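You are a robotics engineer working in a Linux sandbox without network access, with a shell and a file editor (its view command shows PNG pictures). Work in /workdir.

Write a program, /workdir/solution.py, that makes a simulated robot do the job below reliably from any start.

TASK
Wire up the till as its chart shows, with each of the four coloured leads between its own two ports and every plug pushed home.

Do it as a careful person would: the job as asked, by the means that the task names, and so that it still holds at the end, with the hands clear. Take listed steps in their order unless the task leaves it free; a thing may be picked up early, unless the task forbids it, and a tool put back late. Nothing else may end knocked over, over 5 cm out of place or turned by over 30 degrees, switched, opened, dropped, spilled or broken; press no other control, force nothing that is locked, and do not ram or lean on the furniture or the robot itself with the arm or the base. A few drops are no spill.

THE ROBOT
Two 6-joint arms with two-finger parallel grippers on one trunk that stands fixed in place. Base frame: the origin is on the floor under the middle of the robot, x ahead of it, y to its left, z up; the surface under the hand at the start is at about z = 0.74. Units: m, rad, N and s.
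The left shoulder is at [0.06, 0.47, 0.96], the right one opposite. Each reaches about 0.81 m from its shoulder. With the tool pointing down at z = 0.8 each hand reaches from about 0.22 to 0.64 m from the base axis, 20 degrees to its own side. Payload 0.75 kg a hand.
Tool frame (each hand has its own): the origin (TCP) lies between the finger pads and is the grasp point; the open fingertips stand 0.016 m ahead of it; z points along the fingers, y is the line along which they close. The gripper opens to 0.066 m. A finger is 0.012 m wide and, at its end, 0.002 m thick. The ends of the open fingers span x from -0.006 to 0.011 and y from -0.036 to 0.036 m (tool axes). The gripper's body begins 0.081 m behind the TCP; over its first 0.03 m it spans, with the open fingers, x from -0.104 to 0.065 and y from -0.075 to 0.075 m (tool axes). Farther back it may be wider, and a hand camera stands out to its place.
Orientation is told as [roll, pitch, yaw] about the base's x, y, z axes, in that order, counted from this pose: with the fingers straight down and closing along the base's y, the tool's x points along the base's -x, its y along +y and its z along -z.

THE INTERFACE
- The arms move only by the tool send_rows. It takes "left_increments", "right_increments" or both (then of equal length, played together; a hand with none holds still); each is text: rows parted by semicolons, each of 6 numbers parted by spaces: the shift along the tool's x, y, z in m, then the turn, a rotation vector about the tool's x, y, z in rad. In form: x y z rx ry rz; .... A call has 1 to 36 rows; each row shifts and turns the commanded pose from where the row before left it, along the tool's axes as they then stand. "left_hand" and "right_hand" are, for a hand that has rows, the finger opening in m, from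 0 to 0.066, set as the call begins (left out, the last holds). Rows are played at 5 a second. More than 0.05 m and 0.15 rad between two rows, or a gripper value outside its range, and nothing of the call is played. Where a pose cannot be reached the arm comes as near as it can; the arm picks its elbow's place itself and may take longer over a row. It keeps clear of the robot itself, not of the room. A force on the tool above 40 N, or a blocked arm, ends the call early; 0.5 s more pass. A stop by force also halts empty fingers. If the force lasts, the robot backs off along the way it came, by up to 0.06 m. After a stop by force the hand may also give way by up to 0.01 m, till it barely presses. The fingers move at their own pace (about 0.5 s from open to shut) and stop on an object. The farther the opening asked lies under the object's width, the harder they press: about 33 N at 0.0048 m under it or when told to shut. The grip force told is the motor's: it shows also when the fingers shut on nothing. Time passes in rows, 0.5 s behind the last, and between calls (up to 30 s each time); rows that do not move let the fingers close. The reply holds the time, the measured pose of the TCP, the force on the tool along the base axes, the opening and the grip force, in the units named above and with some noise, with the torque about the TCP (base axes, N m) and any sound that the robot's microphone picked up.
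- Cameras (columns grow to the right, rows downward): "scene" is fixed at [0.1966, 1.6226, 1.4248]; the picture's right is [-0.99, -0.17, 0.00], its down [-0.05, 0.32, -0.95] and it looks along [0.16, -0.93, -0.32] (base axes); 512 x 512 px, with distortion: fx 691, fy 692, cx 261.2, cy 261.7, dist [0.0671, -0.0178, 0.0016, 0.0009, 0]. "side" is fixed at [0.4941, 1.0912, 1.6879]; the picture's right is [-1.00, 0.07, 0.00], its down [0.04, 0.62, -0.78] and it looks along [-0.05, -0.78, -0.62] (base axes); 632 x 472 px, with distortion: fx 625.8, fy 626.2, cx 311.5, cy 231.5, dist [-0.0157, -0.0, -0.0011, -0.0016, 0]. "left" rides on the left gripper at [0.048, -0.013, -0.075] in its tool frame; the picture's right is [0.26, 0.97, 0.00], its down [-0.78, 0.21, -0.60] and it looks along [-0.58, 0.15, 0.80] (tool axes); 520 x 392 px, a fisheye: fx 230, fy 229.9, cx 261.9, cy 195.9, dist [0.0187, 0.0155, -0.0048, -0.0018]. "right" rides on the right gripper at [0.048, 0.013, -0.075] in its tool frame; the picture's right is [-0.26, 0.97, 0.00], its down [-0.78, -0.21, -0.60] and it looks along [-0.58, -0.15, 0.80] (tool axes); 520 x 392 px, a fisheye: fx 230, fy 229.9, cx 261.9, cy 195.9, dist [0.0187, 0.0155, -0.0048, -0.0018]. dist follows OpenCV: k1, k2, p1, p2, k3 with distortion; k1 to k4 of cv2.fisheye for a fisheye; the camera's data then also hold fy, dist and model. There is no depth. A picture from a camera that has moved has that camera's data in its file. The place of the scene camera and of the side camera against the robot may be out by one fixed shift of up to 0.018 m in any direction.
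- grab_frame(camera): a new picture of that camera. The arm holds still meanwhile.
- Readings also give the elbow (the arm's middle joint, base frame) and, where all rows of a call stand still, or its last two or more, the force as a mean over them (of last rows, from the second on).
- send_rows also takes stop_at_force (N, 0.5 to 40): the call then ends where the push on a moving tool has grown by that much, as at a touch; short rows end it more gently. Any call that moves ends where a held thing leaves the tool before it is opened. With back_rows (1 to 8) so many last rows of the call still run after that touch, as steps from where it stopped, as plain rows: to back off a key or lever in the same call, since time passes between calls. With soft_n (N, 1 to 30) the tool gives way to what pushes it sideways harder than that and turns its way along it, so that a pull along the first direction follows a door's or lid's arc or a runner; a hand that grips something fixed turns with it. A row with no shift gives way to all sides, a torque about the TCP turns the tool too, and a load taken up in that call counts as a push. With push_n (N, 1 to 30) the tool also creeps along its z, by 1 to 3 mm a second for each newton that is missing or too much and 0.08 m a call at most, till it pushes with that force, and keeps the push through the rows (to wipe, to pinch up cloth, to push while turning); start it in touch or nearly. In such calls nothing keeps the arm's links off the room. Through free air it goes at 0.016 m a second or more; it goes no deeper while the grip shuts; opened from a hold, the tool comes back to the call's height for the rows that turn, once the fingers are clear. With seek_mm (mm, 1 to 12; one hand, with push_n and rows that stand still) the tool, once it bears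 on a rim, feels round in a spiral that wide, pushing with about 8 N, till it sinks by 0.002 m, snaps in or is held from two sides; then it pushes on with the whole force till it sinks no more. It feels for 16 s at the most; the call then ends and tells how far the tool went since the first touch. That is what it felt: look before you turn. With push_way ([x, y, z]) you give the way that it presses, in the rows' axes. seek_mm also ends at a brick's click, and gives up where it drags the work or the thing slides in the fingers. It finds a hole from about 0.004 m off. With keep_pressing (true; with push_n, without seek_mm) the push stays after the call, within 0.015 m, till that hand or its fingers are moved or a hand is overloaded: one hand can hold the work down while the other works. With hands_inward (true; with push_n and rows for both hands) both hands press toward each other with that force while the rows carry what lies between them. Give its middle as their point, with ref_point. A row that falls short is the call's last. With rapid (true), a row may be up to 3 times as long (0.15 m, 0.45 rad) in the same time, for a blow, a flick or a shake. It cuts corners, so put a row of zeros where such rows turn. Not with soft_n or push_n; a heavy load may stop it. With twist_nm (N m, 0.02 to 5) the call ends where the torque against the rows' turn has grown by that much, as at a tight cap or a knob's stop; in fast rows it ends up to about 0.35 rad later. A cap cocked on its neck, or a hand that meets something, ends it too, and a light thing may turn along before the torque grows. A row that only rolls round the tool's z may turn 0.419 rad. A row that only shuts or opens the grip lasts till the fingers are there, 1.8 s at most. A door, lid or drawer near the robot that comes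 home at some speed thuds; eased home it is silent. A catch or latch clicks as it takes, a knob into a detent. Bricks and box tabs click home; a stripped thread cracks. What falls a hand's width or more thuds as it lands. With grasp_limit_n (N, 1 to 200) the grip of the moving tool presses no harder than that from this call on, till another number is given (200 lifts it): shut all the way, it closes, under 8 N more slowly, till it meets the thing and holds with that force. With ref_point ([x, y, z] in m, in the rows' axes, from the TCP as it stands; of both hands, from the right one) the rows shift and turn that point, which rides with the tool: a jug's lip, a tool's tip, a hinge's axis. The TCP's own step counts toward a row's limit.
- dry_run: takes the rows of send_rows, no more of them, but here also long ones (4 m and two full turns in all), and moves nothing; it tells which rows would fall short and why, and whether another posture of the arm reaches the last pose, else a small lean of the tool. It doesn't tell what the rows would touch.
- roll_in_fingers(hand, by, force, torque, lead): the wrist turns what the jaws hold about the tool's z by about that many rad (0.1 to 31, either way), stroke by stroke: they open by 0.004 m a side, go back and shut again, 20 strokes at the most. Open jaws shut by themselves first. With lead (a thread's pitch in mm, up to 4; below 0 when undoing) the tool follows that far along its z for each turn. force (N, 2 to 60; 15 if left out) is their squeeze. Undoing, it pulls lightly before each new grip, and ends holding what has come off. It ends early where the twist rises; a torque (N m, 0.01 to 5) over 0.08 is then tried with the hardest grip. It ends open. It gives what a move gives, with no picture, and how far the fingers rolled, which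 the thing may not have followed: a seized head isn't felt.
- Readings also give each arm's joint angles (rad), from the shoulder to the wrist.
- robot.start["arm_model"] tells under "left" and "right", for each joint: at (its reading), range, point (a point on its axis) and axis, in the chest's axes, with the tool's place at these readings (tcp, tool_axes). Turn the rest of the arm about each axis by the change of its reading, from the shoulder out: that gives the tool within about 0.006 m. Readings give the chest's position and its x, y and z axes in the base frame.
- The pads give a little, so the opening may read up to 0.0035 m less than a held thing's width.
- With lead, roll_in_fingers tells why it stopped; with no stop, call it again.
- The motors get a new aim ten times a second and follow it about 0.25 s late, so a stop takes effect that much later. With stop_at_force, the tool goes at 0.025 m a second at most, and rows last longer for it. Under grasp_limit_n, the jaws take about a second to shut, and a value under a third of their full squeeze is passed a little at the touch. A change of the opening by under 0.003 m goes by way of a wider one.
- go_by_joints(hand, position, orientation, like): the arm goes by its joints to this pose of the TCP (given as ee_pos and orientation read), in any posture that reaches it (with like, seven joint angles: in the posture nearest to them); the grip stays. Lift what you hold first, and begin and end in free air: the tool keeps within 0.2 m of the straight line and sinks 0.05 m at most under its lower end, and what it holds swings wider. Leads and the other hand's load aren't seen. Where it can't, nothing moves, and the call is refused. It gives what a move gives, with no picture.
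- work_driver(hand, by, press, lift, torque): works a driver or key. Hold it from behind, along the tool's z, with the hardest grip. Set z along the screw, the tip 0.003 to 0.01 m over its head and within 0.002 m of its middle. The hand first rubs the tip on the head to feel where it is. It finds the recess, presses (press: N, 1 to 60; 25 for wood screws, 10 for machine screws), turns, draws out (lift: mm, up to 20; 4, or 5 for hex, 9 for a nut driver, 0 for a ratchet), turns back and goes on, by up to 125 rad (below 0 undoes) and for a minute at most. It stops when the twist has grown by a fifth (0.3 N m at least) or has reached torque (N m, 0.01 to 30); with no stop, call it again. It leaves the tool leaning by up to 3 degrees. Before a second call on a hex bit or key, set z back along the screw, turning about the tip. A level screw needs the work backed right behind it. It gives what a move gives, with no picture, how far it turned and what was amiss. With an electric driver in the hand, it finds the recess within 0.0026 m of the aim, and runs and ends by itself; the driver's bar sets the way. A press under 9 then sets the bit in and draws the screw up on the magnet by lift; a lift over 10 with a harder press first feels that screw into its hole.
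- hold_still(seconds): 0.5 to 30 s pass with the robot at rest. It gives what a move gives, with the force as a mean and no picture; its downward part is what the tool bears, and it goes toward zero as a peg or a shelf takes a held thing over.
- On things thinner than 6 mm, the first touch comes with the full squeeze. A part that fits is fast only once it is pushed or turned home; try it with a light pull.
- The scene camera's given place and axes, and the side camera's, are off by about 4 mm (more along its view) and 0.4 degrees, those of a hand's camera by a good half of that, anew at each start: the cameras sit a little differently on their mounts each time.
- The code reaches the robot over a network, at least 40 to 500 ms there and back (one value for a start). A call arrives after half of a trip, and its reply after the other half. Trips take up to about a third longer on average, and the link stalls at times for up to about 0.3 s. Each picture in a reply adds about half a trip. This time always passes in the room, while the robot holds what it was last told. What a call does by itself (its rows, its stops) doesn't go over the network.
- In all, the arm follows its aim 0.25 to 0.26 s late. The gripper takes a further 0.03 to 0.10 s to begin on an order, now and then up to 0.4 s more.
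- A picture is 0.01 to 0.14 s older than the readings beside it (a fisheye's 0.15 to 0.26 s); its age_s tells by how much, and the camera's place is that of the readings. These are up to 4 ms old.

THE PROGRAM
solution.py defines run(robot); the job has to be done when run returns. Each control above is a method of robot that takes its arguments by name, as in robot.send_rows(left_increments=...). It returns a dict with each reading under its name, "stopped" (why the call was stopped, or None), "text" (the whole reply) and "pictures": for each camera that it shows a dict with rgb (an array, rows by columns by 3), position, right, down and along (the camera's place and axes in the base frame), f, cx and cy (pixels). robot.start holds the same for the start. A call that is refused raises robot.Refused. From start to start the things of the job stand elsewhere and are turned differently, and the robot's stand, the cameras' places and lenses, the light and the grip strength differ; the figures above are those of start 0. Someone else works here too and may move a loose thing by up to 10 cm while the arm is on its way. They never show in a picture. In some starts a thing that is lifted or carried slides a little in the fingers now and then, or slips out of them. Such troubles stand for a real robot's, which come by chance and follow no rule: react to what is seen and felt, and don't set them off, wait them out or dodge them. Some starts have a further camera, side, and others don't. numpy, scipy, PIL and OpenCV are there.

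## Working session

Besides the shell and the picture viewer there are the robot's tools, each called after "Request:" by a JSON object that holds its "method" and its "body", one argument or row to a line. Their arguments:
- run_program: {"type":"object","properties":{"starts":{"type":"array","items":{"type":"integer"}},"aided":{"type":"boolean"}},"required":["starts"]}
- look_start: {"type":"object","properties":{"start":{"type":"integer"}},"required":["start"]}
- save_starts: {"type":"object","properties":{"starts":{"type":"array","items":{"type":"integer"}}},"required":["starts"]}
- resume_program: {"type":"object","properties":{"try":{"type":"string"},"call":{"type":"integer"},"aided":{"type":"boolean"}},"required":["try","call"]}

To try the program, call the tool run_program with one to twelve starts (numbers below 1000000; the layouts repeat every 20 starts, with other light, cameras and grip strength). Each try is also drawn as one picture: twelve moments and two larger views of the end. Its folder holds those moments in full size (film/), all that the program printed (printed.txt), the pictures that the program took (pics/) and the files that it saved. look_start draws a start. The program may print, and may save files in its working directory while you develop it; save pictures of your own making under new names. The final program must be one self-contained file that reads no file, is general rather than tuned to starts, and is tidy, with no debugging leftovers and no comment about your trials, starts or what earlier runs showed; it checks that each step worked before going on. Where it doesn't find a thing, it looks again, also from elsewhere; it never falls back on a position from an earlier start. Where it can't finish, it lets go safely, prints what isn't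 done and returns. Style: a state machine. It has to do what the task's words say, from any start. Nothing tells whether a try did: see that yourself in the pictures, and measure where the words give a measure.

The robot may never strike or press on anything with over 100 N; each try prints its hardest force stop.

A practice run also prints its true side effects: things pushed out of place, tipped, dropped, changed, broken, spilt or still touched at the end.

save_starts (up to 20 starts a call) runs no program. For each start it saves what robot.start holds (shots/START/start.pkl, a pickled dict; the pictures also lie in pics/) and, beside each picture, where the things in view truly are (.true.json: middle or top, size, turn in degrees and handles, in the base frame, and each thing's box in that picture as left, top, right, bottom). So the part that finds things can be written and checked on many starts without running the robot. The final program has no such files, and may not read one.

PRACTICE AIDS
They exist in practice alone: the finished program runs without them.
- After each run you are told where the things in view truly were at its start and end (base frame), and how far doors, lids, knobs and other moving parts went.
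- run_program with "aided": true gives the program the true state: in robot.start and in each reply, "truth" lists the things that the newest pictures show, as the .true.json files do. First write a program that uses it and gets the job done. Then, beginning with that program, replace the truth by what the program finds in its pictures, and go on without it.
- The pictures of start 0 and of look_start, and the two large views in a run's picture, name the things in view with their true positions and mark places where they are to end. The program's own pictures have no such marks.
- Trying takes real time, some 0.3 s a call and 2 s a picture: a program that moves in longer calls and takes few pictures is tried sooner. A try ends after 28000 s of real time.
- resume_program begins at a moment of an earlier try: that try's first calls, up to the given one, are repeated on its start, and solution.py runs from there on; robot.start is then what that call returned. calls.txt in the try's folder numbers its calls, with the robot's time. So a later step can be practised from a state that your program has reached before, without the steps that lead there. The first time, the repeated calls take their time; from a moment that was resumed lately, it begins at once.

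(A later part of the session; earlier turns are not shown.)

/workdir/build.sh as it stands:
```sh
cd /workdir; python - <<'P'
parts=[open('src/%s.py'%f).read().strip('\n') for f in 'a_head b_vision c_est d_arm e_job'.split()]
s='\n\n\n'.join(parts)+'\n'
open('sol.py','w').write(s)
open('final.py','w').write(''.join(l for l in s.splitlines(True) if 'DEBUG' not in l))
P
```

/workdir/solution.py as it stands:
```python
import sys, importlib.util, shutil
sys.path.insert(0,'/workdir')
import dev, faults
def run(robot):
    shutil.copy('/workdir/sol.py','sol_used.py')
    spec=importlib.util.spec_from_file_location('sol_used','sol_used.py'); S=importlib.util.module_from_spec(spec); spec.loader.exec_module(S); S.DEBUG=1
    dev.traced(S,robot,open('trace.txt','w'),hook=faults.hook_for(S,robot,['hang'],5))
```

```bash
cd /workdir && sh build.sh && rm -rf src_v15 && cp -r src src_v15 && cp final.py solution.py && cp final.py solution_v15.py && python -m pyflakes solution.py 2>&1 | head; python -m py_compile solution.py && awk 'length>100' solution.py | wc -l; grep -n -i "debug\|open(\|truth\|pickle" solution.py; grep -n -B3 -A3 "^SIDES" solution.py
```

```text
python3.13: No module named pyflakes
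0
542-
543-# ---------------------------------------------------------------------------------- estimator
544-
545:SIDES = ('left', 'right')
546-OFFSETS = {'left': np.arange(0, 6), 'right': np.arange(6, 12)}
547-MOUNT = {'left': np.arange(12, 18), 'right': np.arange(18, 24)}
548-STAND = {name: np.arange(24, 27) + 3 * index for index, name in enumerate(DEVICES)}  # x, y, yaw
```

Request:
{"method": "run_program", "body": {
  "starts": [2048,5129,40410,671,8832,150013,9274,33335,4716,60257,998,271839]
}}

```text
start 2048: the program ran to its end; ended at 323 s after 217 calls; force stops 0; side effects: none; picture: runs/029_start2048/film.png
truly, at the start (base frame, m): red lead middle [0.317, 0.331, 0.752]; red plug middle [0.407, 0.392, 0.756], turned -90.0 degrees; red plug middle [0.407, 0.268, 0.756], turned -90.0 degrees; grey lead middle [0.318, 0.15, 0.752]; grey plug middle [0.406, 0.212, 0.756], turned -90.0 degrees; grey plug middle [0.406, 0.088, 0.756], turned -90.0 degrees; blue lead middle [0.308, -0.08, 0.752]; blue plug middle [0.406, 0.03, 0.756], turned -90.0 degrees; blue plug middle [0.407, -0.19, 0.756], turned -90.0 degrees; yellow lead middle [0.308, -0.355, 0.752]; yellow plug middle [0.409, -0.245, 0.756], turned -90.0 degrees; yellow plug middle [0.409, -0.465, 0.756], turned -90.0 degrees; receipt printer middle [0.537, 0.19, 0.819], turned -90.0 degrees; till kit board middle [0.434, -0.035, 0.759], turned -90.0 degrees; till computer middle [0.537, -0.05, 0.798], turned -90.0 degrees; customer display middle [0.537, -0.27, 0.842], turned -90.0 degrees
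truly, at the end (base frame, m): red lead middle [0.38, 0.283, 0.776]; red plug middle [0.468, 0.34, 0.791], turned -90.0 degrees; red plug middle [0.468, 0.226, 0.791], turned -90.0 degrees; grey lead middle [0.38, 0.095, 0.776]; grey plug middle [0.468, 0.154, 0.791], turned -90.0 degrees; grey plug middle [0.468, 0.035, 0.791], turned -90.0 degrees; blue lead middle [0.373, -0.16, 0.766]; blue plug middle [0.468, -0.05, 0.791], turned -90.0 degrees; blue plug middle [0.468, -0.27, 0.791], turned -90.0 degrees; yellow lead middle [0.38, -0.27, 0.774]; yellow plug middle [0.47, -0.135, 0.791], turned -90.0 degrees; yellow plug middle [0.47, -0.404, 0.791], turned -90.0 degrees; barcode scanner middle [0.539, -0.405, 0.831], turned -90.0 degrees; backup battery middle [0.538, 0.34, 0.819], turned -90.0 degrees; customer display middle [0.539, -0.27, 0.842], turned -90.0 degrees; receipt printer middle [0.539, 0.19, 0.819], turned -90.0 degrees
8 of 8 plugs are home.

start 5129: the program ran to its end; ended at 340 s after 220 calls; force stops 0; side effects: none; picture: runs/029_start5129/film.png
truly, at the start (base frame, m): red lead middle [0.318, 0.28, 0.752]; red plug middle [0.407, 0.342, 0.756], turned -90.0 degrees; red plug middle [0.407, 0.218, 0.756], turned -90.0 degrees; grey lead middle [0.318, 0.1, 0.752]; grey plug middle [0.406, 0.162, 0.756], turned -90.0 degrees; grey plug middle [0.406, 0.038, 0.756], turned -90.0 degrees; blue lead middle [0.308, -0.13, 0.752]; blue plug middle [0.406, -0.02, 0.756], turned -90.0 degrees; blue plug middle [0.406, -0.24, 0.756], turned -90.0 degrees; yellow lead middle [0.308, -0.405, 0.752]; yellow plug middle [0.408, -0.295, 0.756], turned -90.0 degrees; yellow plug middle [0.408, -0.515, 0.756],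 turned -90.0 degrees; receipt printer middle [0.537, 0.14, 0.819], turned -90.0 degrees; backup battery middle [0.537, 0.29, 0.819], turned -90.0 degrees; till computer middle [0.537, -0.1, 0.798], turned -90.0 degrees; till kit board middle [0.434, -0.085, 0.759], turned -90.0 degrees
truly, at the end (base frame, m): red lead middle [0.38, 0.233, 0.776]; red plug middle [0.468, 0.29, 0.791], turned -90.0 degrees; red plug middle [0.468, 0.176, 0.791], turned -90.0 degrees; grey lead middle [0.38, 0.045, 0.777]; grey plug middle [0.468, 0.104, 0.791], turned -90.0 degrees; grey plug middle [0.468, -0.015, 0.791], turned -90.0 degrees; blue lead middle [0.372, -0.21, 0.766]; blue plug middle [0.468, -0.1, 0.791], turned -90.0 degrees; blue plug middle [0.468, -0.32, 0.791], turned -90.0 degrees; yellow lead middle [0.38, -0.32, 0.774]; yellow plug middle [0.47, -0.185, 0.791], turned -90.0 degrees; yellow plug middle [0.47, -0.455, 0.791], turned -90.0 degrees; barcode scanner middle [0.539, -0.455, 0.831], turned -90.0 degrees; customer display middle [0.539, -0.32, 0.842], turned -90.0 degrees; backup battery middle [0.538, 0.29, 0.819], turned -90.0 degrees; receipt printer middle [0.539, 0.14, 0.819], turned -90.0 degrees
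8 of 8 plugs are home.

start 40410: the program ran to its end; ended at 324 s after 226 calls; force stops 0; side effects: none; picture: runs/029_start40410/film.png
truly, at the start (base frame, m): red lead middle [0.367, 0.281, 0.752]; red plug middle [0.457, 0.342, 0.756], turned -90.0 degrees; red plug middle [0.457, 0.218, 0.756], turned -90.0 degrees; grey lead middle [0.368, 0.1, 0.752]; grey plug middle [0.456, 0.162, 0.756], turned -90.0 degrees; grey plug middle [0.456, 0.038, 0.756], turned -90.0 degrees; blue lead middle [0.358, -0.13, 0.752]; blue plug middle [0.456, -0.02, 0.756], turned -90.0 degrees; blue plug middle [0.457, -0.24, 0.756], turned -90.0 degrees; yellow lead middle [0.358, -0.405, 0.752]; yellow plug middle [0.459, -0.295, 0.756], turned -90.0 degrees; yellow plug middle [0.459, -0.515, 0.756], turned -90.0 degrees; receipt printer middle [0.587, 0.14, 0.819], turned -90.0 degrees; customer display middle [0.587, -0.32, 0.842], turned -90.0 degrees; backup battery middle [0.587, 0.29, 0.819], turned -90.0 degrees; till kit board middle [0.484, -0.085, 0.759], turned -90.0 degrees
truly, at the end (base frame, m): red lead middle [0.43, 0.233, 0.776]; red plug middle [0.518, 0.29, 0.791], turned -90.0 degrees; red plug middle [0.518, 0.176, 0.791], turned -90.0 degrees; grey lead middle [0.43, 0.045, 0.777]; grey plug middle [0.518, 0.105, 0.791], turned -90.0 degrees; grey plug middle [0.518, -0.014, 0.791], turned -90.0 degrees; blue lead middle [0.423, -0.21, 0.766]; blue plug middle [0.518, -0.1, 0.791], turned -90.0 degrees; blue plug middle [0.518, -0.32, 0.791], turned -90.0 degrees; yellow lead middle [0.43, -0.319, 0.774]; yellow plug middle [0.52, -0.185, 0.791], turned -90.0 degrees; yellow plug middle [0.52, -0.454, 0.791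], turned -90.0 degrees; barcode scanner middle [0.589, -0.455, 0.831], turned -90.0 degrees; backup battery middle [0.588, 0.29, 0.819], turned -90.0 degrees; customer display middle [0.589, -0.32, 0.842], turned -90.0 degrees; receipt printer middle [0.588, 0.14, 0.819], turned -90.0 degrees
8 of 8 plugs are home.

start 671: the program ran to its end; ended at 325 s after 222 calls; force stops 0; side effects: none; picture: runs/029_start671/film.png
truly, at the start (base frame, m): red lead middle [0.368, 0.33, 0.752]; red plug middle [0.457, 0.392, 0.756], turned -90.0 degrees; red plug middle [0.457, 0.268, 0.756], turned -90.0 degrees; grey lead middle [0.368, 0.15, 0.752]; grey plug middle [0.456, 0.212, 0.756], turned -90.0 degrees; grey plug middle [0.456, 0.088, 0.756], turned -90.0 degrees; blue lead middle [0.358, -0.08, 0.752]; blue plug middle [0.456, 0.03, 0.756], turned -90.0 degrees; blue plug middle [0.456, -0.19, 0.756], turned -90.0 degrees; yellow lead middle [0.358, -0.355, 0.752]; yellow plug middle [0.458, -0.245, 0.756], turned -90.0 degrees; yellow plug middle [0.458, -0.465, 0.756], turned -90.0 degrees; receipt printer middle [0.587, 0.19, 0.819], turned -90.0 degrees; backup battery middle [0.587, 0.34, 0.819], turned -90.0 degrees; till kit board middle [0.484, -0.035, 0.759], turned -90.0 degrees; till computer middle [0.587, -0.05, 0.798], turned -90.0 degrees
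truly, at the end (base frame, m): red lead middle [0.43, 0.283, 0.776]; red plug middle [0.518, 0.34, 0.791], turned -90.0 degrees; red plug middle [0.518, 0.226, 0.791], turned -90.0 degrees; grey lead middle [0.43, 0.094, 0.776]; grey plug middle [0.518, 0.154, 0.791], turned -90.0 degrees; grey plug middle [0.518, 0.035, 0.791], turned -90.0 degrees; blue lead middle [0.423, -0.16, 0.766]; blue plug middle [0.518, -0.05, 0.791], turned -90.0 degrees; blue plug middle [0.518, -0.27, 0.791], turned -90.0 degrees; yellow lead middle [0.43, -0.27, 0.774]; yellow plug middle [0.52, -0.135, 0.791], turned -90.0 degrees; yellow plug middle [0.52, -0.405, 0.791], turned -90.0 degrees; backup battery middle [0.589, 0.34, 0.819], turned -90.0 degrees; barcode scanner middle [0.589, -0.405, 0.831], turned -90.0 degrees; customer display middle [0.589, -0.27, 0.842], turned -90.0 degrees; receipt printer middle [0.589, 0.19, 0.819], turned -90.0 degrees
8 of 8 plugs are home.

start 8832: the program ran to its end; ended at 321 s after 217 calls; force stops 0; side effects: none; picture: runs/029_start8832/film.png
truly, at the start (base frame, m): red lead middle [0.318, 0.43, 0.752]; red plug middle [0.407, 0.492, 0.756], turned -90.0 degrees; red plug middle [0.407, 0.368, 0.756], turned -90.0 degrees; grey lead middle [0.318, 0.25, 0.752]; grey plug middle [0.406, 0.312, 0.756], turned -90.0 degrees; grey plug middle [0.406, 0.188, 0.756], turned -90.0 degrees; blue lead middle [0.308, 0.02, 0.752]; blue plug middle [0.406, 0.13, 0.756], turned -90.0 degrees; blue plug middle [0.406, -0.09, 0.756], turned -90.0 degrees; yellow lead middle [0.308, -0.255, 0.752]; yellow plug middle [0.408, -0.145, 0.756], turned -90.0 degrees; yellow plug middle [0.408, -0.365, 0.756],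 turned -90.0 degrees; till computer middle [0.537, 0.05, 0.798], turned -90.0 degrees; till kit board middle [0.434, 0.065, 0.759], turned -90.0 degrees; customer display middle [0.537, -0.17, 0.842], turned -90.0 degrees; receipt printer middle [0.537, 0.29, 0.819], turned -90.0 degrees
truly, at the end (base frame, m): red lead middle [0.379, 0.383, 0.778]; red plug middle [0.468, 0.439, 0.791], turned -90.0 degrees; red plug middle [0.468, 0.326, 0.792], turned -90.0 degrees; grey lead middle [0.38, 0.195, 0.776]; grey plug middle [0.468, 0.254, 0.791], turned -90.0 degrees; grey plug middle [0.468, 0.135, 0.791], turned -90.0 degrees; blue lead middle [0.372, -0.06, 0.766]; blue plug middle [0.468, 0.05, 0.791], turned -90.0 degrees; blue plug middle [0.468, -0.17, 0.791], turned -90.0 degrees; yellow lead middle [0.38, -0.17, 0.774]; yellow plug middle [0.47, -0.035, 0.791], turned -90.0 degrees; yellow plug middle [0.47, -0.305, 0.791], turned -90.0 degrees; backup battery middle [0.538, 0.44, 0.819], turned -90.0 degrees; barcode scanner middle [0.538, -0.305, 0.831], turned -90.0 degrees; receipt printer middle [0.538, 0.29, 0.819], turned -90.0 degrees; customer display middle [0.538, -0.17, 0.842], turned -90.0 degrees
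8 of 8 plugs are home.

start 150013: the program ran to its end; ended at 381 s after 244 calls; force stops 0; side effects: none; picture: runs/029_start150013/film.png
truly, at the start (base frame, m): red lead middle [0.266, 0.313, 0.752]; red plug middle [0.354, 0.375, 0.756], turned -89.0 degrees; red plug middle [0.356, 0.251, 0.756], turned -89.0 degrees; grey lead middle [0.268, 0.132, 0.752]; grey plug middle [0.356, 0.195, 0.756], turned -89.0 degrees; grey plug middle [0.358, 0.071, 0.756], turned -89.0 degrees; blue lead middle [0.262, -0.098, 0.752]; blue plug middle [0.359, 0.013, 0.756], turned -89.0 degrees; blue plug middle [0.362, -0.207, 0.756], turned -89.0 degrees; yellow lead middle [0.265, -0.373, 0.752]; yellow plug middle [0.365, -0.261, 0.756], turned -89.0 degrees; yellow plug middle [0.368, -0.481, 0.756], turned -89.0 degrees; till computer middle [0.49, -0.065, 0.798], turned -89.0 degrees; till kit board middle [0.387, -0.051, 0.759], turned -89.0 degrees; receipt printer middle [0.487, 0.175, 0.819], turned -89.0 degrees; customer display middle [0.494, -0.285, 0.842], turned -89.0 degrees
truly, at the end (base frame, m): red lead middle [0.329, 0.266, 0.776]; red plug middle [0.416, 0.324, 0.791], turned -89.0 degrees; red plug middle [0.418, 0.21, 0.791], turned -89.0 degrees; grey lead middle [0.332, 0.077, 0.776]; grey plug middle [0.419, 0.138, 0.791], turned -89.0 degrees; grey plug middle [0.421, 0.019, 0.791], turned -89.0 degrees; blue lead middle [0.328, -0.177, 0.766]; blue plug middle [0.422, -0.066, 0.791], turned -89.0 degrees; blue plug middle [0.425, -0.286, 0.791], turned -89.0 degrees; yellow lead middle [0.337, -0.286, 0.773]; yellow plug middle [0.425, -0.151, 0.791], turned -89.0 degrees; yellow plug middle [0.429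, -0.42, 0.791], turned -90.0 degrees; backup battery middle [0.487, 0.325, 0.819], turned -89.0 degrees; barcode scanner middle [0.498, -0.42, 0.831], turned -89.0 degrees; customer display middle [0.496, -0.285, 0.842], turned -89.0 degrees; receipt printer middle [0.489, 0.175, 0.819], turned -89.0 degrees
8 of 8 plugs are home.

start 9274: the program ran to its end; ended at 307 s after 209 calls; force stops 0; side effects: none; picture: runs/029_start9274/film.png
truly, at the start (base frame, m): red lead middle [0.367, 0.331, 0.752]; red plug middle [0.457, 0.392, 0.756], turned -90.0 degrees; red plug middle [0.457, 0.268, 0.756], turned -90.0 degrees; grey lead middle [0.368, 0.15, 0.752]; grey plug middle [0.456, 0.212, 0.756], turned -90.0 degrees; grey plug middle [0.456, 0.088, 0.756], turned -90.0 degrees; blue lead middle [0.358, -0.08, 0.752]; blue plug middle [0.456, 0.03, 0.756], turned -90.0 degrees; blue plug middle [0.457, -0.19, 0.756], turned -90.0 degrees; yellow lead middle [0.358, -0.355, 0.752]; yellow plug middle [0.459, -0.245, 0.756], turned -90.0 degrees; yellow plug middle [0.459, -0.465, 0.756], turned -90.0 degrees; customer display middle [0.587, -0.27, 0.842], turned -90.0 degrees; till kit board middle [0.484, -0.035, 0.759], turned -90.0 degrees; till computer middle [0.587, -0.05, 0.798], turned -90.0 degrees; receipt printer middle [0.587, 0.19, 0.819], turned -90.0 degrees
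truly, at the end (base frame, m): red lead middle [0.429, 0.284, 0.778]; red plug middle [0.518, 0.34, 0.791], turned -90.0 degrees; red plug middle [0.518, 0.227, 0.792], turned -90.0 degrees; grey lead middle [0.43, 0.095, 0.776]; grey plug middle [0.518, 0.155, 0.791], turned -90.0 degrees; grey plug middle [0.518, 0.035, 0.791], turned -90.0 degrees; blue lead middle [0.422, -0.16, 0.766]; blue plug middle [0.518, -0.05, 0.791], turned -90.0 degrees; blue plug middle [0.518, -0.27, 0.791], turned -90.0 degrees; yellow lead middle [0.43, -0.269, 0.774]; yellow plug middle [0.52, -0.135, 0.791], turned -90.0 degrees; yellow plug middle [0.52, -0.405, 0.791], turned -90.0 degrees; barcode scanner middle [0.589, -0.405, 0.831], turned -90.0 degrees; backup battery middle [0.588, 0.34, 0.819], turned -90.0 degrees; customer display middle [0.589, -0.27, 0.842], turned -90.0 degrees; receipt printer middle [0.588, 0.19, 0.819], turned -90.0 degrees
8 of 8 plugs are home.

start 33335: the program ran to its end; ended at 343 s after 217 calls; force stops 0; side effects: none; picture: runs/029_start33335/film.png
truly, at the start (base frame, m): red lead middle [0.267, 0.33, 0.752]; red plug middle [0.357, 0.392, 0.756], turned -90.0 degrees; red plug middle [0.357, 0.268, 0.756], turned -90.0 degrees; grey lead middle [0.268, 0.15, 0.752]; grey plug middle [0.356, 0.212, 0.756], turned -90.0 degrees; grey plug middle [0.356, 0.088, 0.756], turned -90.0 degrees; blue lead middle [0.258, -0.08, 0.752]; blue plug middle [0.356, 0.03, 0.756], turned -90.0 degrees; blue plug middle [0.357, -0.19, 0.756], turned -90.0 degrees; yellow lead middle [0.258, -0.355, 0.752]; yellow plug middle [0.359, -0.245, 0.756], turned -90.0 degrees; yellow plug middle [0.359, -0.465, 0.756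], turned -90.0 degrees; receipt printer middle [0.487, 0.19, 0.819], turned -90.0 degrees; till computer middle [0.487, -0.05, 0.798], turned -90.0 degrees; customer display middle [0.487, -0.27, 0.842], turned -90.0 degrees; till kit board middle [0.384, -0.035, 0.759], turned -90.0 degrees
truly, at the end (base frame, m): red lead middle [0.33, 0.283, 0.777]; red plug middle [0.418, 0.34, 0.791], turned -90.0 degrees; red plug middle [0.418, 0.226, 0.791], turned -90.0 degrees; grey lead middle [0.33, 0.094, 0.776]; grey plug middle [0.418, 0.154, 0.791], turned -90.0 degrees; grey plug middle [0.418, 0.035, 0.791], turned -90.0 degrees; blue lead middle [0.323, -0.16, 0.766]; blue plug middle [0.418, -0.05, 0.791], turned -90.0 degrees; blue plug middle [0.418, -0.27, 0.791], turned -90.0 degrees; yellow lead middle [0.33, -0.27, 0.774]; yellow plug middle [0.42, -0.135, 0.791], turned -90.0 degrees; yellow plug middle [0.42, -0.405, 0.791], turned -90.0 degrees; barcode scanner middle [0.489, -0.405, 0.831], turned -90.0 degrees; backup battery middle [0.489, 0.34, 0.819], turned -90.0 degrees; customer display middle [0.489, -0.27, 0.842], turned -90.0 degrees; receipt printer middle [0.489, 0.19, 0.819], turned -90.0 degrees
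8 of 8 plugs are home.

start 4716: the program ran to its end; ended at 350 s after 225 calls; force stops 0; side effects: none; picture: runs/029_start4716/film.png
truly, at the start (base frame, m): red lead middle [0.368, 0.33, 0.752]; red plug middle [0.457, 0.392, 0.756], turned -90.0 degrees; red plug middle [0.457, 0.268, 0.756], turned -90.0 degrees; grey lead middle [0.368, 0.15, 0.752]; grey plug middle [0.456, 0.212, 0.756], turned -90.0 degrees; grey plug middle [0.456, 0.088, 0.756], turned -90.0 degrees; blue lead middle [0.358, -0.08, 0.752]; blue plug middle [0.456, 0.03, 0.756], turned -90.0 degrees; blue plug middle [0.456, -0.19, 0.756], turned -90.0 degrees; yellow lead middle [0.358, -0.355, 0.752]; yellow plug middle [0.458, -0.245, 0.756], turned -90.0 degrees; yellow plug middle [0.458, -0.465, 0.756], turned -90.0 degrees; till kit board middle [0.484, -0.035, 0.759], turned -90.0 degrees; till computer middle [0.587, -0.05, 0.798], turned -90.0 degrees; customer display middle [0.587, -0.27, 0.842], turned -90.0 degrees; receipt printer middle [0.587, 0.19, 0.819], turned -90.0 degrees
truly, at the end (base frame, m): red lead middle [0.43, 0.283, 0.778]; red plug middle [0.518, 0.34, 0.792], turned -90.0 degrees; red plug middle [0.518, 0.226, 0.791], turned -90.0 degrees; grey lead middle [0.431, 0.095, 0.775]; grey plug middle [0.518, 0.154, 0.79], turned -90.0 degrees; grey plug middle [0.518, 0.035, 0.791], turned -90.0 degrees; blue lead middle [0.423, -0.16, 0.766]; blue plug middle [0.518, -0.05, 0.791], turned -90.0 degrees; blue plug middle [0.519, -0.27, 0.791], turned -90.0 degrees; yellow lead middle [0.431, -0.27, 0.773]; yellow plug middle [0.521, -0.135, 0.791], turned -90.0 degrees; yellow plug middle [0.521, -0.405, 0.791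], turned -90.0 degrees; barcode scanner middle [0.589, -0.405, 0.831], turned -90.0 degrees; backup battery middle [0.589, 0.34, 0.819], turned -90.0 degrees; customer display middle [0.589, -0.27, 0.842], turned -90.0 degrees; receipt printer middle [0.589, 0.19, 0.819], turned -90.0 degrees
8 of 8 plugs are home.

start 60257: the program ran to its end; ended at 309 s after 215 calls; force stops 0; side effects: none; picture: runs/029_start60257/film.png
truly, at the start (base frame, m): red lead middle [0.318, 0.33, 0.752]; red plug middle [0.407, 0.392, 0.756], turned -90.0 degrees; red plug middle [0.407, 0.268, 0.756], turned -90.0 degrees; grey lead middle [0.318, 0.15, 0.752]; grey plug middle [0.406, 0.212, 0.756], turned -90.0 degrees; grey plug middle [0.406, 0.088, 0.756], turned -90.0 degrees; blue lead middle [0.308, -0.08, 0.752]; blue plug middle [0.406, 0.03, 0.756], turned -90.0 degrees; blue plug middle [0.406, -0.19, 0.756], turned -90.0 degrees; yellow lead middle [0.308, -0.355, 0.752]; yellow plug middle [0.408, -0.245, 0.756], turned -90.0 degrees; yellow plug middle [0.408, -0.465, 0.756], turned -90.0 degrees; customer display middle [0.537, -0.27, 0.842], turned -90.0 degrees; till computer middle [0.537, -0.05, 0.798], turned -90.0 degrees; barcode scanner middle [0.537, -0.405, 0.831], turned -90.0 degrees; till kit board middle [0.434, -0.035, 0.759], turned -90.0 degrees
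truly, at the end (base frame, m): red lead middle [0.38, 0.283, 0.776]; red plug middle [0.468, 0.34, 0.791], turned -90.0 degrees; red plug middle [0.468, 0.226, 0.791], turned -90.0 degrees; grey lead middle [0.38, 0.095, 0.776]; grey plug middle [0.468, 0.154, 0.791], turned -90.0 degrees; grey plug middle [0.468, 0.035, 0.791], turned -90.0 degrees; blue lead middle [0.372, -0.159, 0.766]; blue plug middle [0.468, -0.05, 0.791], turned -90.0 degrees; blue plug middle [0.468, -0.27, 0.791], turned -90.0 degrees; yellow lead middle [0.38, -0.27, 0.774]; yellow plug middle [0.47, -0.135, 0.791], turned -90.0 degrees; yellow plug middle [0.47, -0.405, 0.791], turned -90.0 degrees; backup battery middle [0.538, 0.34, 0.819], turned -90.0 degrees; barcode scanner middle [0.538, -0.405, 0.831], turned -90.0 degrees; customer display middle [0.538, -0.27, 0.842], turned -90.0 degrees; receipt printer middle [0.538, 0.19, 0.819], turned -90.0 degrees
8 of 8 plugs are home.

start 998: the program ran to its end; ended at 359 s after 219 calls; force stops 0; side effects: none; picture: runs/029_start998/film.png
truly, at the start (base frame, m): red lead middle [0.318, 0.38, 0.752]; red plug middle [0.407, 0.442, 0.756], turned -90.0 degrees; red plug middle [0.407, 0.318, 0.756], turned -90.0 degrees; grey lead middle [0.318, 0.2, 0.752]; grey plug middle [0.406, 0.262, 0.756], turned -90.0 degrees; grey plug middle [0.406, 0.138, 0.756], turned -90.0 degrees; blue lead middle [0.308, -0.03, 0.752]; blue plug middle [0.406, 0.08, 0.756], turned -90.0 degrees; blue plug middle [0.406, -0.14, 0.756], turned -90.0 degrees; yellow lead middle [0.308, -0.305, 0.752]; yellow plug middle [0.408, -0.195, 0.756], turned -90.0 degrees; yellow plug middle [0.408, -0.415, 0.756], turned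 -90.0 degrees; receipt printer middle [0.537, 0.24, 0.819], turned -90.0 degrees; till kit board middle [0.434, 0.015, 0.759], turned -90.0 degrees; till computer middle [0.537, 0.0, 0.798], turned -90.0 degrees; customer display middle [0.537, -0.22, 0.842], turned -90.0 degrees
truly, at the end (base frame, m): red lead middle [0.38, 0.333, 0.778]; red plug middle [0.468, 0.39, 0.791], turned -90.0 degrees; red plug middle [0.468, 0.276, 0.792], turned -90.0 degrees; grey lead middle [0.38, 0.144, 0.776]; grey plug middle [0.468, 0.204, 0.791], turned -90.0 degrees; grey plug middle [0.468, 0.085, 0.791], turned -90.0 degrees; blue lead middle [0.372, -0.11, 0.766]; blue plug middle [0.468, 0.0, 0.791], turned -90.0 degrees; blue plug middle [0.468, -0.22, 0.791], turned -90.0 degrees; yellow lead middle [0.38, -0.22, 0.774]; yellow plug middle [0.47, -0.085, 0.791], turned -90.0 degrees; yellow plug middle [0.47, -0.355, 0.791], turned -90.0 degrees; backup battery middle [0.538, 0.39, 0.819], turned -90.0 degrees; barcode scanner middle [0.539, -0.355, 0.831], turned -90.0 degrees; receipt printer middle [0.539, 0.24, 0.819], turned -90.0 degrees; customer display middle [0.539, -0.22, 0.842], turned -90.0 degrees
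8 of 8 plugs are home.

start 271839: the program ran to its end; ended at 376 s after 224 calls; force stops 0; side effects: none; picture: runs/029_start271839/film.png
truly, at the start (base frame, m): red lead middle [0.268, 0.23, 0.752]; red plug middle [0.357, 0.292, 0.756], turned -90.0 degrees; red plug middle [0.357, 0.168, 0.756], turned -90.0 degrees; grey lead middle [0.268, 0.05, 0.752]; grey plug middle [0.356, 0.112, 0.756], turned -90.0 degrees; grey plug middle [0.356, -0.012, 0.756], turned -90.0 degrees; blue lead middle [0.258, -0.18, 0.752]; blue plug middle [0.356, -0.07, 0.756], turned -90.0 degrees; blue plug middle [0.356, -0.29, 0.756], turned -90.0 degrees; yellow lead middle [0.258, -0.455, 0.752]; yellow plug middle [0.358, -0.345, 0.756], turned -90.0 degrees; yellow plug middle [0.358, -0.565, 0.756], turned -90.0 degrees; customer display middle [0.487, -0.37, 0.842], turned -90.0 degrees; receipt printer middle [0.487, 0.09, 0.819], turned -90.0 degrees; barcode scanner middle [0.487, -0.505, 0.831], turned -90.0 degrees; backup battery middle [0.487, 0.24, 0.819], turned -90.0 degrees
truly, at the end (base frame, m): red lead middle [0.33, 0.183, 0.777]; red plug middle [0.418, 0.24, 0.791], turned -90.0 degrees; red plug middle [0.418, 0.126, 0.791], turned -90.0 degrees; grey lead middle [0.33, -0.005, 0.778]; grey plug middle [0.418, 0.054, 0.791], turned -90.0 degrees; grey plug middle [0.418, -0.065, 0.791], turned -90.0 degrees; blue lead middle [0.322, -0.259, 0.766]; blue plug middle [0.418, -0.15, 0.791], turned -90.0 degrees; blue plug middle [0.418, -0.37, 0.791], turned -90.0 degrees; yellow lead middle [0.33, -0.37, 0.774]; yellow plug middle [0.42, -0.235, 0.791], turned -90.0 degrees; yellow plug middle [0.42, -0.505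, 0.791], turned -90.0 degrees; customer display middle [0.489, -0.37, 0.842], turned -90.0 degrees; barcode scanner middle [0.489, -0.505, 0.831], turned -90.0 degrees; backup battery middle [0.489, 0.24, 0.819], turned -90.0 degrees; till computer middle [0.489, -0.15, 0.798], turned -90.0 degrees
8 of 8 plugs are home.
```

```bash
cd /workdir && cmp solution.py final.py && cmp solution.py solution_v15.py && cmp solution.py runs/029_start998/solution.py && echo same; for d in runs/029_*; do echo "$d: $(cat $d/printed.txt | tr '\n' '|' | cut -c1-150)"; done; ls runs/029_start998 runs/029_start998/film; head -12 runs/029_start998/calls.txt | cut -c1-200
```

```text
same
runs/029_start150013: 8 of 8 plugs are home.|
runs/029_start2048: 8 of 8 plugs are home.|
runs/029_start271839: 8 of 8 plugs are home.|
runs/029_start33335: 8 of 8 plugs are home.|
runs/029_start40410: 8 of 8 plugs are home.|
runs/029_start4716: 8 of 8 plugs are home.|
runs/029_start5129: 8 of 8 plugs are home.|
runs/029_start60257: 8 of 8 plugs are home.|
runs/029_start671: 8 of 8 plugs are home.|
runs/029_start8832: 8 of 8 plugs are home.|
runs/029_start9274: 8 of 8 plugs are home.|
runs/029_start998: 8 of 8 plugs are home.|
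runs/029_start998:
calls.txt
film
film.png
pics
printed.txt
solution.py

runs/029_start998/film:
00_0s.png
01_24s.png
02_48s.png
03_65s.png
04_82s.png
05_110s.png
06_133s.png
07_169s.png
08_204s.png
09_243s.png
10_306s.png
11_359s.png
1 4.6 s go_by_joints
2 8.2 s go_by_joints
3 11.0 s send_rows
4 11.2 s grab_frame
5 16.8 s send_rows
6 17.0 s grab_frame
7 19.2 s send_rows
8 19.4 s grab_frame
9 21.9 s send_rows
10 23.5 s send_rows
11 23.7 s grab_frame
12 26.5 s send_rows
```

View /workdir/runs/029_start150013/film.png

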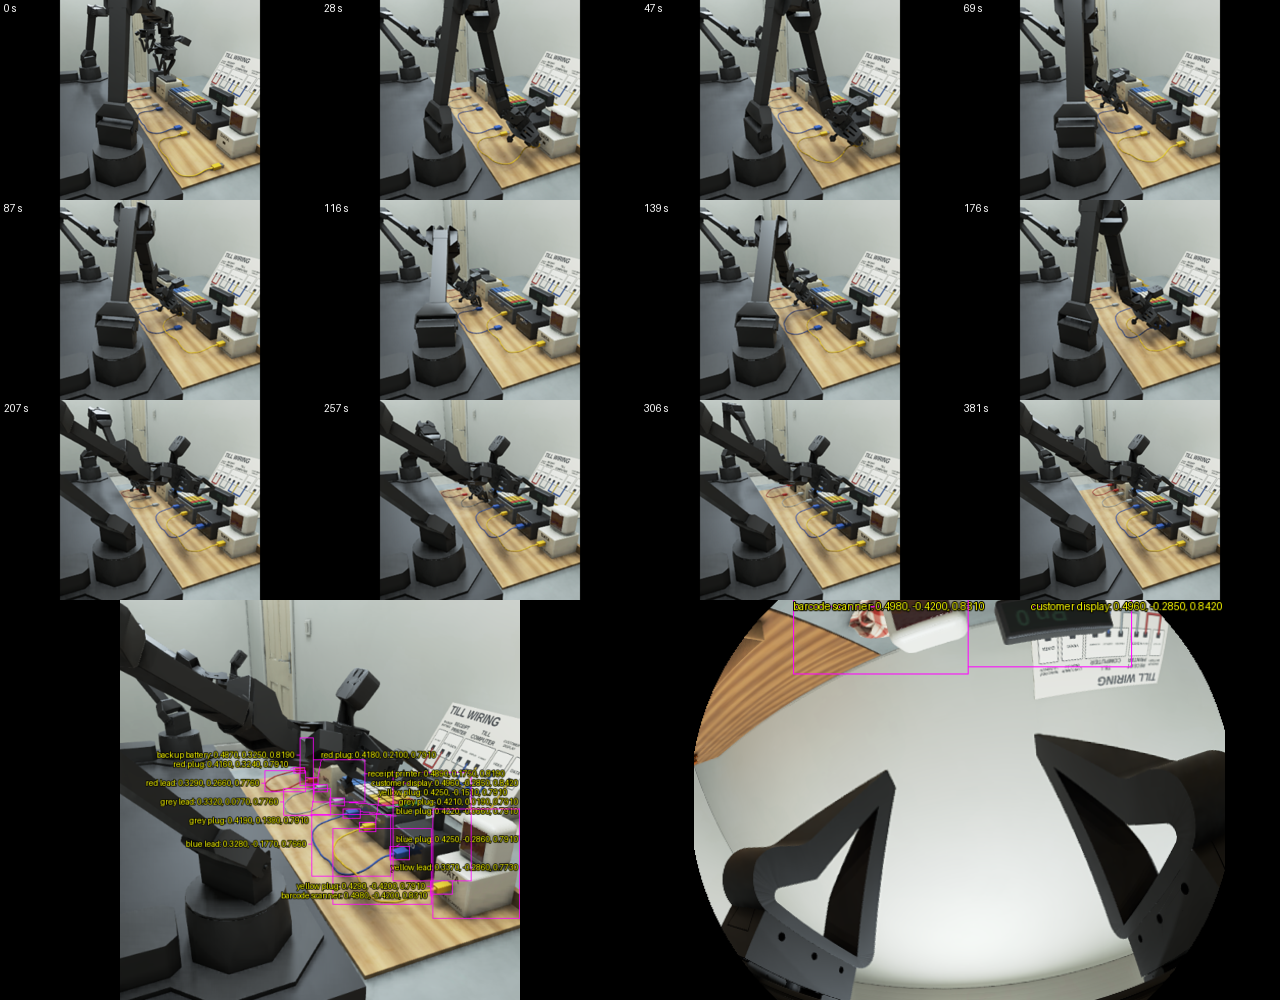

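Request:
{"method": "run_program", "body": {
  "starts": [7400,52101,362,18883,604,90905,2726,444447]
}}

```text
start 7400: the program ran to its end; ended at 315 s after 219 calls; force stops 0; side effects: none; picture: runs/030_start7400/film.png
truly, at the start (base frame, m): red lead middle [0.368, 0.33, 0.752]; red plug middle [0.457, 0.392, 0.756], turned -90.0 degrees; red plug middle [0.457, 0.268, 0.756], turned -90.0 degrees; grey lead middle [0.368, 0.15, 0.752]; grey plug middle [0.456, 0.212, 0.756], turned -90.0 degrees; grey plug middle [0.456, 0.088, 0.756], turned -90.0 degrees; blue lead middle [0.358, -0.08, 0.752]; blue plug middle [0.456, 0.03, 0.756], turned -90.0 degrees; blue plug middle [0.456, -0.19, 0.756], turned -90.0 degrees; yellow lead middle [0.358, -0.355, 0.752]; yellow plug middle [0.458, -0.245, 0.756], turned -90.0 degrees; yellow plug middle [0.458, -0.465, 0.756], turned -90.0 degrees; receipt printer middle [0.587, 0.19, 0.819], turned -90.0 degrees; till kit board middle [0.484, -0.035, 0.759], turned -90.0 degrees; till computer middle [0.587, -0.05, 0.798], turned -90.0 degrees; backup battery middle [0.587, 0.34, 0.819], turned -90.0 degrees
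truly, at the end (base frame, m): red lead middle [0.43, 0.284, 0.777]; red plug middle [0.518, 0.34, 0.791], turned -90.0 degrees; red plug middle [0.518, 0.226, 0.791], turned -90.0 degrees; grey lead middle [0.43, 0.095, 0.776]; grey plug middle [0.518, 0.154, 0.791], turned -90.0 degrees; grey plug middle [0.518, 0.035, 0.791], turned -90.0 degrees; blue lead middle [0.422, -0.16, 0.766]; blue plug middle [0.518, -0.05, 0.791], turned -90.0 degrees; blue plug middle [0.518, -0.27, 0.791], turned -90.0 degrees; yellow lead middle [0.43, -0.27, 0.774]; yellow plug middle [0.52, -0.135, 0.791], turned -90.0 degrees; yellow plug middle [0.52, -0.405, 0.791], turned -90.0 degrees; barcode scanner middle [0.588, -0.405, 0.831], turned -90.0 degrees; backup battery middle [0.589, 0.34, 0.819], turned -90.0 degrees; customer display middle [0.588, -0.27, 0.842], turned -90.0 degrees; receipt printer middle [0.589, 0.19, 0.819], turned -90.0 degrees
8 of 8 plugs are home.

start 52101: the program ran to its end; ended at 339 s after 233 calls; force stops 0; side effects: none; picture: runs/030_start52101/film.png
truly, at the start (base frame, m): red lead middle [0.318, 0.33, 0.752]; red plug middle [0.407, 0.392, 0.756], turned -90.0 degrees; red plug middle [0.407, 0.268, 0.756], turned -90.0 degrees; grey lead middle [0.318, 0.15, 0.752]; grey plug middle [0.406, 0.212, 0.756], turned -90.0 degrees; grey plug middle [0.406, 0.088, 0.756], turned -90.0 degrees; blue lead middle [0.308, -0.08, 0.752]; blue plug middle [0.406, 0.03, 0.756], turned -90.0 degrees; blue plug middle [0.406, -0.19, 0.756], turned -90.0 degrees; yellow lead middle [0.308, -0.355, 0.752]; yellow plug middle [0.408, -0.245, 0.756], turned -90.0 degrees; yellow plug middle [0.408, -0.465, 0.756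], turned -90.0 degrees; customer display middle [0.537, -0.27, 0.842], turned -90.0 degrees; till computer middle [0.537, -0.05, 0.798], turned -90.0 degrees; till kit board middle [0.434, -0.035, 0.759], turned -90.0 degrees; barcode scanner middle [0.537, -0.405, 0.831], turned -90.0 degrees
truly, at the end (base frame, m): red lead middle [0.38, 0.283, 0.776]; red plug middle [0.468, 0.34, 0.791], turned -90.0 degrees; red plug middle [0.468, 0.226, 0.791], turned -90.0 degrees; grey lead middle [0.38, 0.095, 0.776]; grey plug middle [0.468, 0.154, 0.791], turned -90.0 degrees; grey plug middle [0.468, 0.035, 0.791], turned -90.0 degrees; blue lead middle [0.373, -0.161, 0.766]; blue plug middle [0.468, -0.05, 0.791], turned -90.0 degrees; blue plug middle [0.468, -0.27, 0.791], turned -90.0 degrees; yellow lead middle [0.38, -0.27, 0.774]; yellow plug middle [0.47, -0.135, 0.791], turned -90.0 degrees; yellow plug middle [0.47, -0.405, 0.791], turned -90.0 degrees; backup battery middle [0.538, 0.34, 0.819], turned -90.0 degrees; barcode scanner middle [0.539, -0.405, 0.831], turned -90.0 degrees; customer display middle [0.539, -0.27, 0.842], turned -90.0 degrees; receipt printer middle [0.539, 0.19, 0.819], turned -90.0 degrees
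carry: the plug has slid too far in the fingers
8 of 8 plugs are home.

start 362: the program ran to its end; ended at 332 s after 226 calls; force stops 0; side effects: none; picture: runs/030_start362/film.png
truly, at the start (base frame, m): red lead middle [0.267, 0.28, 0.752]; red plug middle [0.357, 0.342, 0.756], turned -90.0 degrees; red plug middle [0.357, 0.218, 0.756], turned -90.0 degrees; grey lead middle [0.268, 0.1, 0.752]; grey plug middle [0.356, 0.162, 0.756], turned -90.0 degrees; grey plug middle [0.356, 0.038, 0.756], turned -90.0 degrees; blue lead middle [0.258, -0.13, 0.752]; blue plug middle [0.356, -0.02, 0.756], turned -90.0 degrees; blue plug middle [0.357, -0.24, 0.756], turned -90.0 degrees; yellow lead middle [0.258, -0.405, 0.752]; yellow plug middle [0.359, -0.295, 0.756], turned -90.0 degrees; yellow plug middle [0.359, -0.515, 0.756], turned -90.0 degrees; receipt printer middle [0.487, 0.14, 0.819], turned -90.0 degrees; till computer middle [0.487, -0.1, 0.798], turned -90.0 degrees; till kit board middle [0.384, -0.085, 0.759], turned -90.0 degrees; backup battery middle [0.487, 0.29, 0.819], turned -90.0 degrees
truly, at the end (base frame, m): red lead middle [0.33, 0.233, 0.776]; red plug middle [0.418, 0.29, 0.791], turned -90.0 degrees; red plug middle [0.418, 0.176, 0.791], turned -90.0 degrees; grey lead middle [0.33, 0.044, 0.777]; grey plug middle [0.418, 0.104, 0.791], turned -90.0 degrees; grey plug middle [0.418, -0.015, 0.791], turned -90.0 degrees; blue lead middle [0.323, -0.21, 0.766]; blue plug middle [0.418, -0.1, 0.791], turned -90.0 degrees; blue plug middle [0.418, -0.32, 0.791], turned -90.0 degrees; yellow lead middle [0.33, -0.32, 0.773]; yellow plug middle [0.42, -0.185, 0.791], turned -90.0 degrees;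 yellow plug middle [0.42, -0.455, 0.791], turned -90.0 degrees; barcode scanner middle [0.489, -0.455, 0.831], turned -90.0 degrees; customer display middle [0.489, -0.32, 0.842], turned -90.0 degrees; backup battery middle [0.489, 0.29, 0.819], turned -90.0 degrees; receipt printer middle [0.489, 0.14, 0.819], turned -90.0 degrees
8 of 8 plugs are home.

start 18883: the program ran to its end; ended at 379 s after 210 calls; force stops 0; side effects: none; picture: runs/030_start18883/film.png
truly, at the start (base frame, m): red lead middle [0.268, 0.33, 0.752]; red plug middle [0.357, 0.392, 0.756], turned -90.0 degrees; red plug middle [0.357, 0.268, 0.756], turned -90.0 degrees; grey lead middle [0.268, 0.15, 0.752]; grey plug middle [0.356, 0.212, 0.756], turned -90.0 degrees; grey plug middle [0.356, 0.088, 0.756], turned -90.0 degrees; blue lead middle [0.258, -0.08, 0.752]; blue plug middle [0.356, 0.03, 0.756], turned -90.0 degrees; blue plug middle [0.356, -0.19, 0.756], turned -90.0 degrees; yellow lead middle [0.258, -0.355, 0.752]; yellow plug middle [0.358, -0.245, 0.756], turned -90.0 degrees; yellow plug middle [0.358, -0.465, 0.756], turned -90.0 degrees; receipt printer middle [0.487, 0.19, 0.819], turned -90.0 degrees; till computer middle [0.487, -0.05, 0.798], turned -90.0 degrees; customer display middle [0.487, -0.27, 0.842], turned -90.0 degrees; backup battery middle [0.487, 0.34, 0.819], turned -90.0 degrees
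truly, at the end (base frame, m): red lead middle [0.33, 0.283, 0.776]; red plug middle [0.419, 0.34, 0.791], turned -90.0 degrees; red plug middle [0.419, 0.226, 0.791], turned -90.0 degrees; grey lead middle [0.331, 0.094, 0.776]; grey plug middle [0.418, 0.154, 0.791], turned -90.0 degrees; grey plug middle [0.418, 0.035, 0.791], turned -90.0 degrees; blue lead middle [0.323, -0.16, 0.766]; blue plug middle [0.418, -0.05, 0.791], turned -90.0 degrees; blue plug middle [0.418, -0.27, 0.791], turned -90.0 degrees; yellow lead middle [0.33, -0.27, 0.774]; yellow plug middle [0.42, -0.135, 0.791], turned -90.0 degrees; yellow plug middle [0.42, -0.405, 0.791], turned -90.0 degrees; barcode scanner middle [0.489, -0.405, 0.831], turned -90.0 degrees; backup battery middle [0.489, 0.34, 0.819], turned -90.0 degrees; customer display middle [0.489, -0.27, 0.842], turned -90.0 degrees; receipt printer middle [0.489, 0.19, 0.819], turned -90.0 degrees
8 of 8 plugs are home.

start 604: the program ran to its end; ended at 327 s after 223 calls; force stops 0; side effects: none; picture: runs/030_start604/film.png
truly, at the start (base frame, m): red lead middle [0.367, 0.213, 0.752]; red plug middle [0.456, 0.275, 0.756], turned -90.0 degrees; red plug middle [0.456, 0.151, 0.756], turned -90.0 degrees; grey lead middle [0.368, 0.033, 0.752]; grey plug middle [0.456, 0.095, 0.756], turned -90.0 degrees; grey plug middle [0.457, -0.029, 0.756], turned -90.0 degrees; blue lead middle [0.359, -0.198, 0.752]; blue plug middle [0.457, -0.087, 0.756], turned -90.0 degrees; blue plug middle [0.458, -0.307, 0.756], turned -90.0 degrees; yellow lead middle [0.36, -0.473, 0.752]; yellow plug middle [0.46, -0.362, 0.756], turned -90.0 degrees; yellow plug middle [0.461, -0.582, 0.756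], turned -90.0 degrees; receipt printer middle [0.587, 0.073, 0.819], turned -90.0 degrees; backup battery middle [0.586, 0.223, 0.819], turned -90.0 degrees; customer display middle [0.589, -0.387, 0.842], turned -90.0 degrees; till kit board middle [0.485, -0.152, 0.759], turned -90.0 degrees
truly, at the end (base frame, m): red lead middle [0.43, 0.166, 0.777]; red plug middle [0.518, 0.223, 0.791], turned -90.0 degrees; red plug middle [0.518, 0.109, 0.791], turned -90.0 degrees; grey lead middle [0.431, -0.022, 0.775]; grey plug middle [0.518, 0.037, 0.791], turned -90.0 degrees; grey plug middle [0.519, -0.082, 0.791], turned -90.0 degrees; blue lead middle [0.424, -0.277, 0.766]; blue plug middle [0.519, -0.167, 0.791], turned -90.0 degrees; blue plug middle [0.52, -0.387, 0.791], turned -90.0 degrees; yellow lead middle [0.431, -0.387, 0.774]; yellow plug middle [0.521, -0.252, 0.791], turned -90.0 degrees; yellow plug middle [0.522, -0.522, 0.791], turned -90.0 degrees; customer display middle [0.59, -0.387, 0.842], turned -90.0 degrees; barcode scanner middle [0.591, -0.522, 0.831], turned -90.0 degrees; backup battery middle [0.588, 0.223, 0.819], turned -90.0 degrees; till kit board middle [0.486, -0.152, 0.759], turned -90.0 degrees
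8 of 8 plugs are home.

start 90905: the program ran to its end; ended at 371 s after 217 calls; force stops 0; side effects: none; picture: runs/030_start90905/film.png
truly, at the start (base frame, m): red lead middle [0.318, 0.33, 0.752]; red plug middle [0.407, 0.392, 0.756], turned -90.0 degrees; red plug middle [0.407, 0.268, 0.756], turned -90.0 degrees; grey lead middle [0.318, 0.15, 0.752]; grey plug middle [0.406, 0.212, 0.756], turned -90.0 degrees; grey plug middle [0.406, 0.088, 0.756], turned -90.0 degrees; blue lead middle [0.308, -0.08, 0.752]; blue plug middle [0.406, 0.03, 0.756], turned -90.0 degrees; blue plug middle [0.406, -0.19, 0.756], turned -90.0 degrees; yellow lead middle [0.308, -0.355, 0.752]; yellow plug middle [0.408, -0.245, 0.756], turned -90.0 degrees; yellow plug middle [0.408, -0.465, 0.756], turned -90.0 degrees; receipt printer middle [0.537, 0.19, 0.819], turned -90.0 degrees; till kit board middle [0.434, -0.035, 0.759], turned -90.0 degrees; backup battery middle [0.537, 0.34, 0.819], turned -90.0 degrees; till computer middle [0.537, -0.05, 0.798], turned -90.0 degrees
truly, at the end (base frame, m): red lead middle [0.38, 0.283, 0.776]; red plug middle [0.468, 0.34, 0.791], turned -90.0 degrees; red plug middle [0.469, 0.226, 0.791], turned -90.0 degrees; grey lead middle [0.38, 0.094, 0.776]; grey plug middle [0.468, 0.154, 0.791], turned -90.0 degrees; grey plug middle [0.468, 0.035, 0.791], turned -90.0 degrees; blue lead middle [0.373, -0.16, 0.766]; blue plug middle [0.468, -0.05, 0.791], turned -90.0 degrees; blue plug middle [0.468, -0.27, 0.791], turned -90.0 degrees; yellow lead middle [0.38, -0.269, 0.774]; yellow plug middle [0.47, -0.135, 0.791], turned -90.0 degrees; yellow plug middle [0.47, -0.405, 0.791],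 turned -91.0 degrees; barcode scanner middle [0.539, -0.405, 0.831], turned -90.0 degrees; backup battery middle [0.539, 0.34, 0.819], turned -90.0 degrees; customer display middle [0.539, -0.27, 0.842], turned -90.0 degrees; receipt printer middle [0.539, 0.19, 0.819], turned -90.0 degrees
8 of 8 plugs are home.

start 2726: the program ran to its end; ended at 331 s after 211 calls; force stops 0; side effects: none; picture: runs/030_start2726/film.png
truly, at the start (base frame, m): red lead middle [0.268, 0.28, 0.752]; red plug middle [0.357, 0.342, 0.756], turned -90.0 degrees; red plug middle [0.357, 0.218, 0.756], turned -90.0 degrees; grey lead middle [0.268, 0.1, 0.752]; grey plug middle [0.356, 0.162, 0.756], turned -90.0 degrees; grey plug middle [0.356, 0.038, 0.756], turned -90.0 degrees; blue lead middle [0.258, -0.13, 0.752]; blue plug middle [0.356, -0.02, 0.756], turned -90.0 degrees; blue plug middle [0.356, -0.24, 0.756], turned -90.0 degrees; yellow lead middle [0.258, -0.405, 0.752]; yellow plug middle [0.358, -0.295, 0.756], turned -90.0 degrees; yellow plug middle [0.358, -0.515, 0.756], turned -90.0 degrees; receipt printer middle [0.487, 0.14, 0.819], turned -90.0 degrees; backup battery middle [0.487, 0.29, 0.819], turned -90.0 degrees; till computer middle [0.487, -0.1, 0.798], turned -90.0 degrees; till kit board middle [0.384, -0.085, 0.759], turned -90.0 degrees
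truly, at the end (base frame, m): red lead middle [0.33, 0.233, 0.777]; red plug middle [0.418, 0.29, 0.791], turned -90.0 degrees; red plug middle [0.418, 0.176, 0.791], turned -90.0 degrees; grey lead middle [0.33, 0.044, 0.776]; grey plug middle [0.418, 0.104, 0.791], turned -90.0 degrees; grey plug middle [0.418, -0.015, 0.791], turned -90.0 degrees; blue lead middle [0.322, -0.21, 0.766]; blue plug middle [0.418, -0.1, 0.791], turned -90.0 degrees; blue plug middle [0.418, -0.32, 0.791], turned -90.0 degrees; yellow lead middle [0.33, -0.319, 0.774]; yellow plug middle [0.42, -0.185, 0.791], turned -90.0 degrees; yellow plug middle [0.42, -0.455, 0.791], turned -91.0 degrees; barcode scanner middle [0.489, -0.455, 0.831], turned -90.0 degrees; backup battery middle [0.488, 0.29, 0.819], turned -90.0 degrees; customer display middle [0.489, -0.32, 0.842], turned -90.0 degrees; receipt printer middle [0.489, 0.14, 0.819], turned -90.0 degrees
8 of 8 plugs are home.

start 444447: the program ran to its end; ended at 364 s after 245 calls; force stops 0; side effects: none; picture: runs/030_start444447/film.png
truly, at the start (base frame, m): red lead middle [0.268, 0.33, 0.752]; red plug middle [0.357, 0.392, 0.756], turned -90.0 degrees; red plug middle [0.357, 0.268, 0.756], turned -90.0 degrees; grey lead middle [0.268, 0.15, 0.752]; grey plug middle [0.356, 0.212, 0.756], turned -90.0 degrees; grey plug middle [0.356, 0.088, 0.756], turned -90.0 degrees; blue lead middle [0.258, -0.08, 0.752]; blue plug middle [0.356, 0.03, 0.756], turned -90.0 degrees; blue plug middle [0.356, -0.19, 0.756], turned -90.0 degrees; yellow lead middle [0.258, -0.355, 0.752]; yellow plug middle [0.358, -0.245, 0.756], turned -90.0 degrees; yellow plug middle [0.358, -0.465, 0.756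], turned -90.0 degrees; customer display middle [0.487, -0.27, 0.842], turned -90.0 degrees; till computer middle [0.487, -0.05, 0.798], turned -90.0 degrees; receipt printer middle [0.487, 0.19, 0.819], turned -90.0 degrees; till kit board middle [0.384, -0.035, 0.759], turned -90.0 degrees
truly, at the end (base frame, m): red lead middle [0.332, 0.281, 0.776]; red plug middle [0.419, 0.338, 0.791], turned -89.0 degrees; red plug middle [0.421, 0.225, 0.791], turned -89.0 degrees; grey lead middle [0.334, 0.093, 0.776]; grey plug middle [0.421, 0.153, 0.791], turned -89.0 degrees; grey plug middle [0.422, 0.034, 0.791], turned -89.0 degrees; blue lead middle [0.328, -0.161, 0.766]; blue plug middle [0.423, -0.051, 0.791], turned -89.0 degrees; blue plug middle [0.425, -0.271, 0.791], turned -89.0 degrees; yellow lead middle [0.337, -0.271, 0.774]; yellow plug middle [0.426, -0.136, 0.791], turned -89.0 degrees; yellow plug middle [0.428, -0.406, 0.791], turned -90.0 degrees; backup battery middle [0.489, 0.34, 0.819], turned -89.0 degrees; barcode scanner middle [0.497, -0.405, 0.831], turned -89.0 degrees; customer display middle [0.496, -0.27, 0.842], turned -89.0 degrees; receipt printer middle [0.491, 0.19, 0.819], turned -89.0 degrees
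push_home: the tip is not in the port
8 of 8 plugs are home.
```

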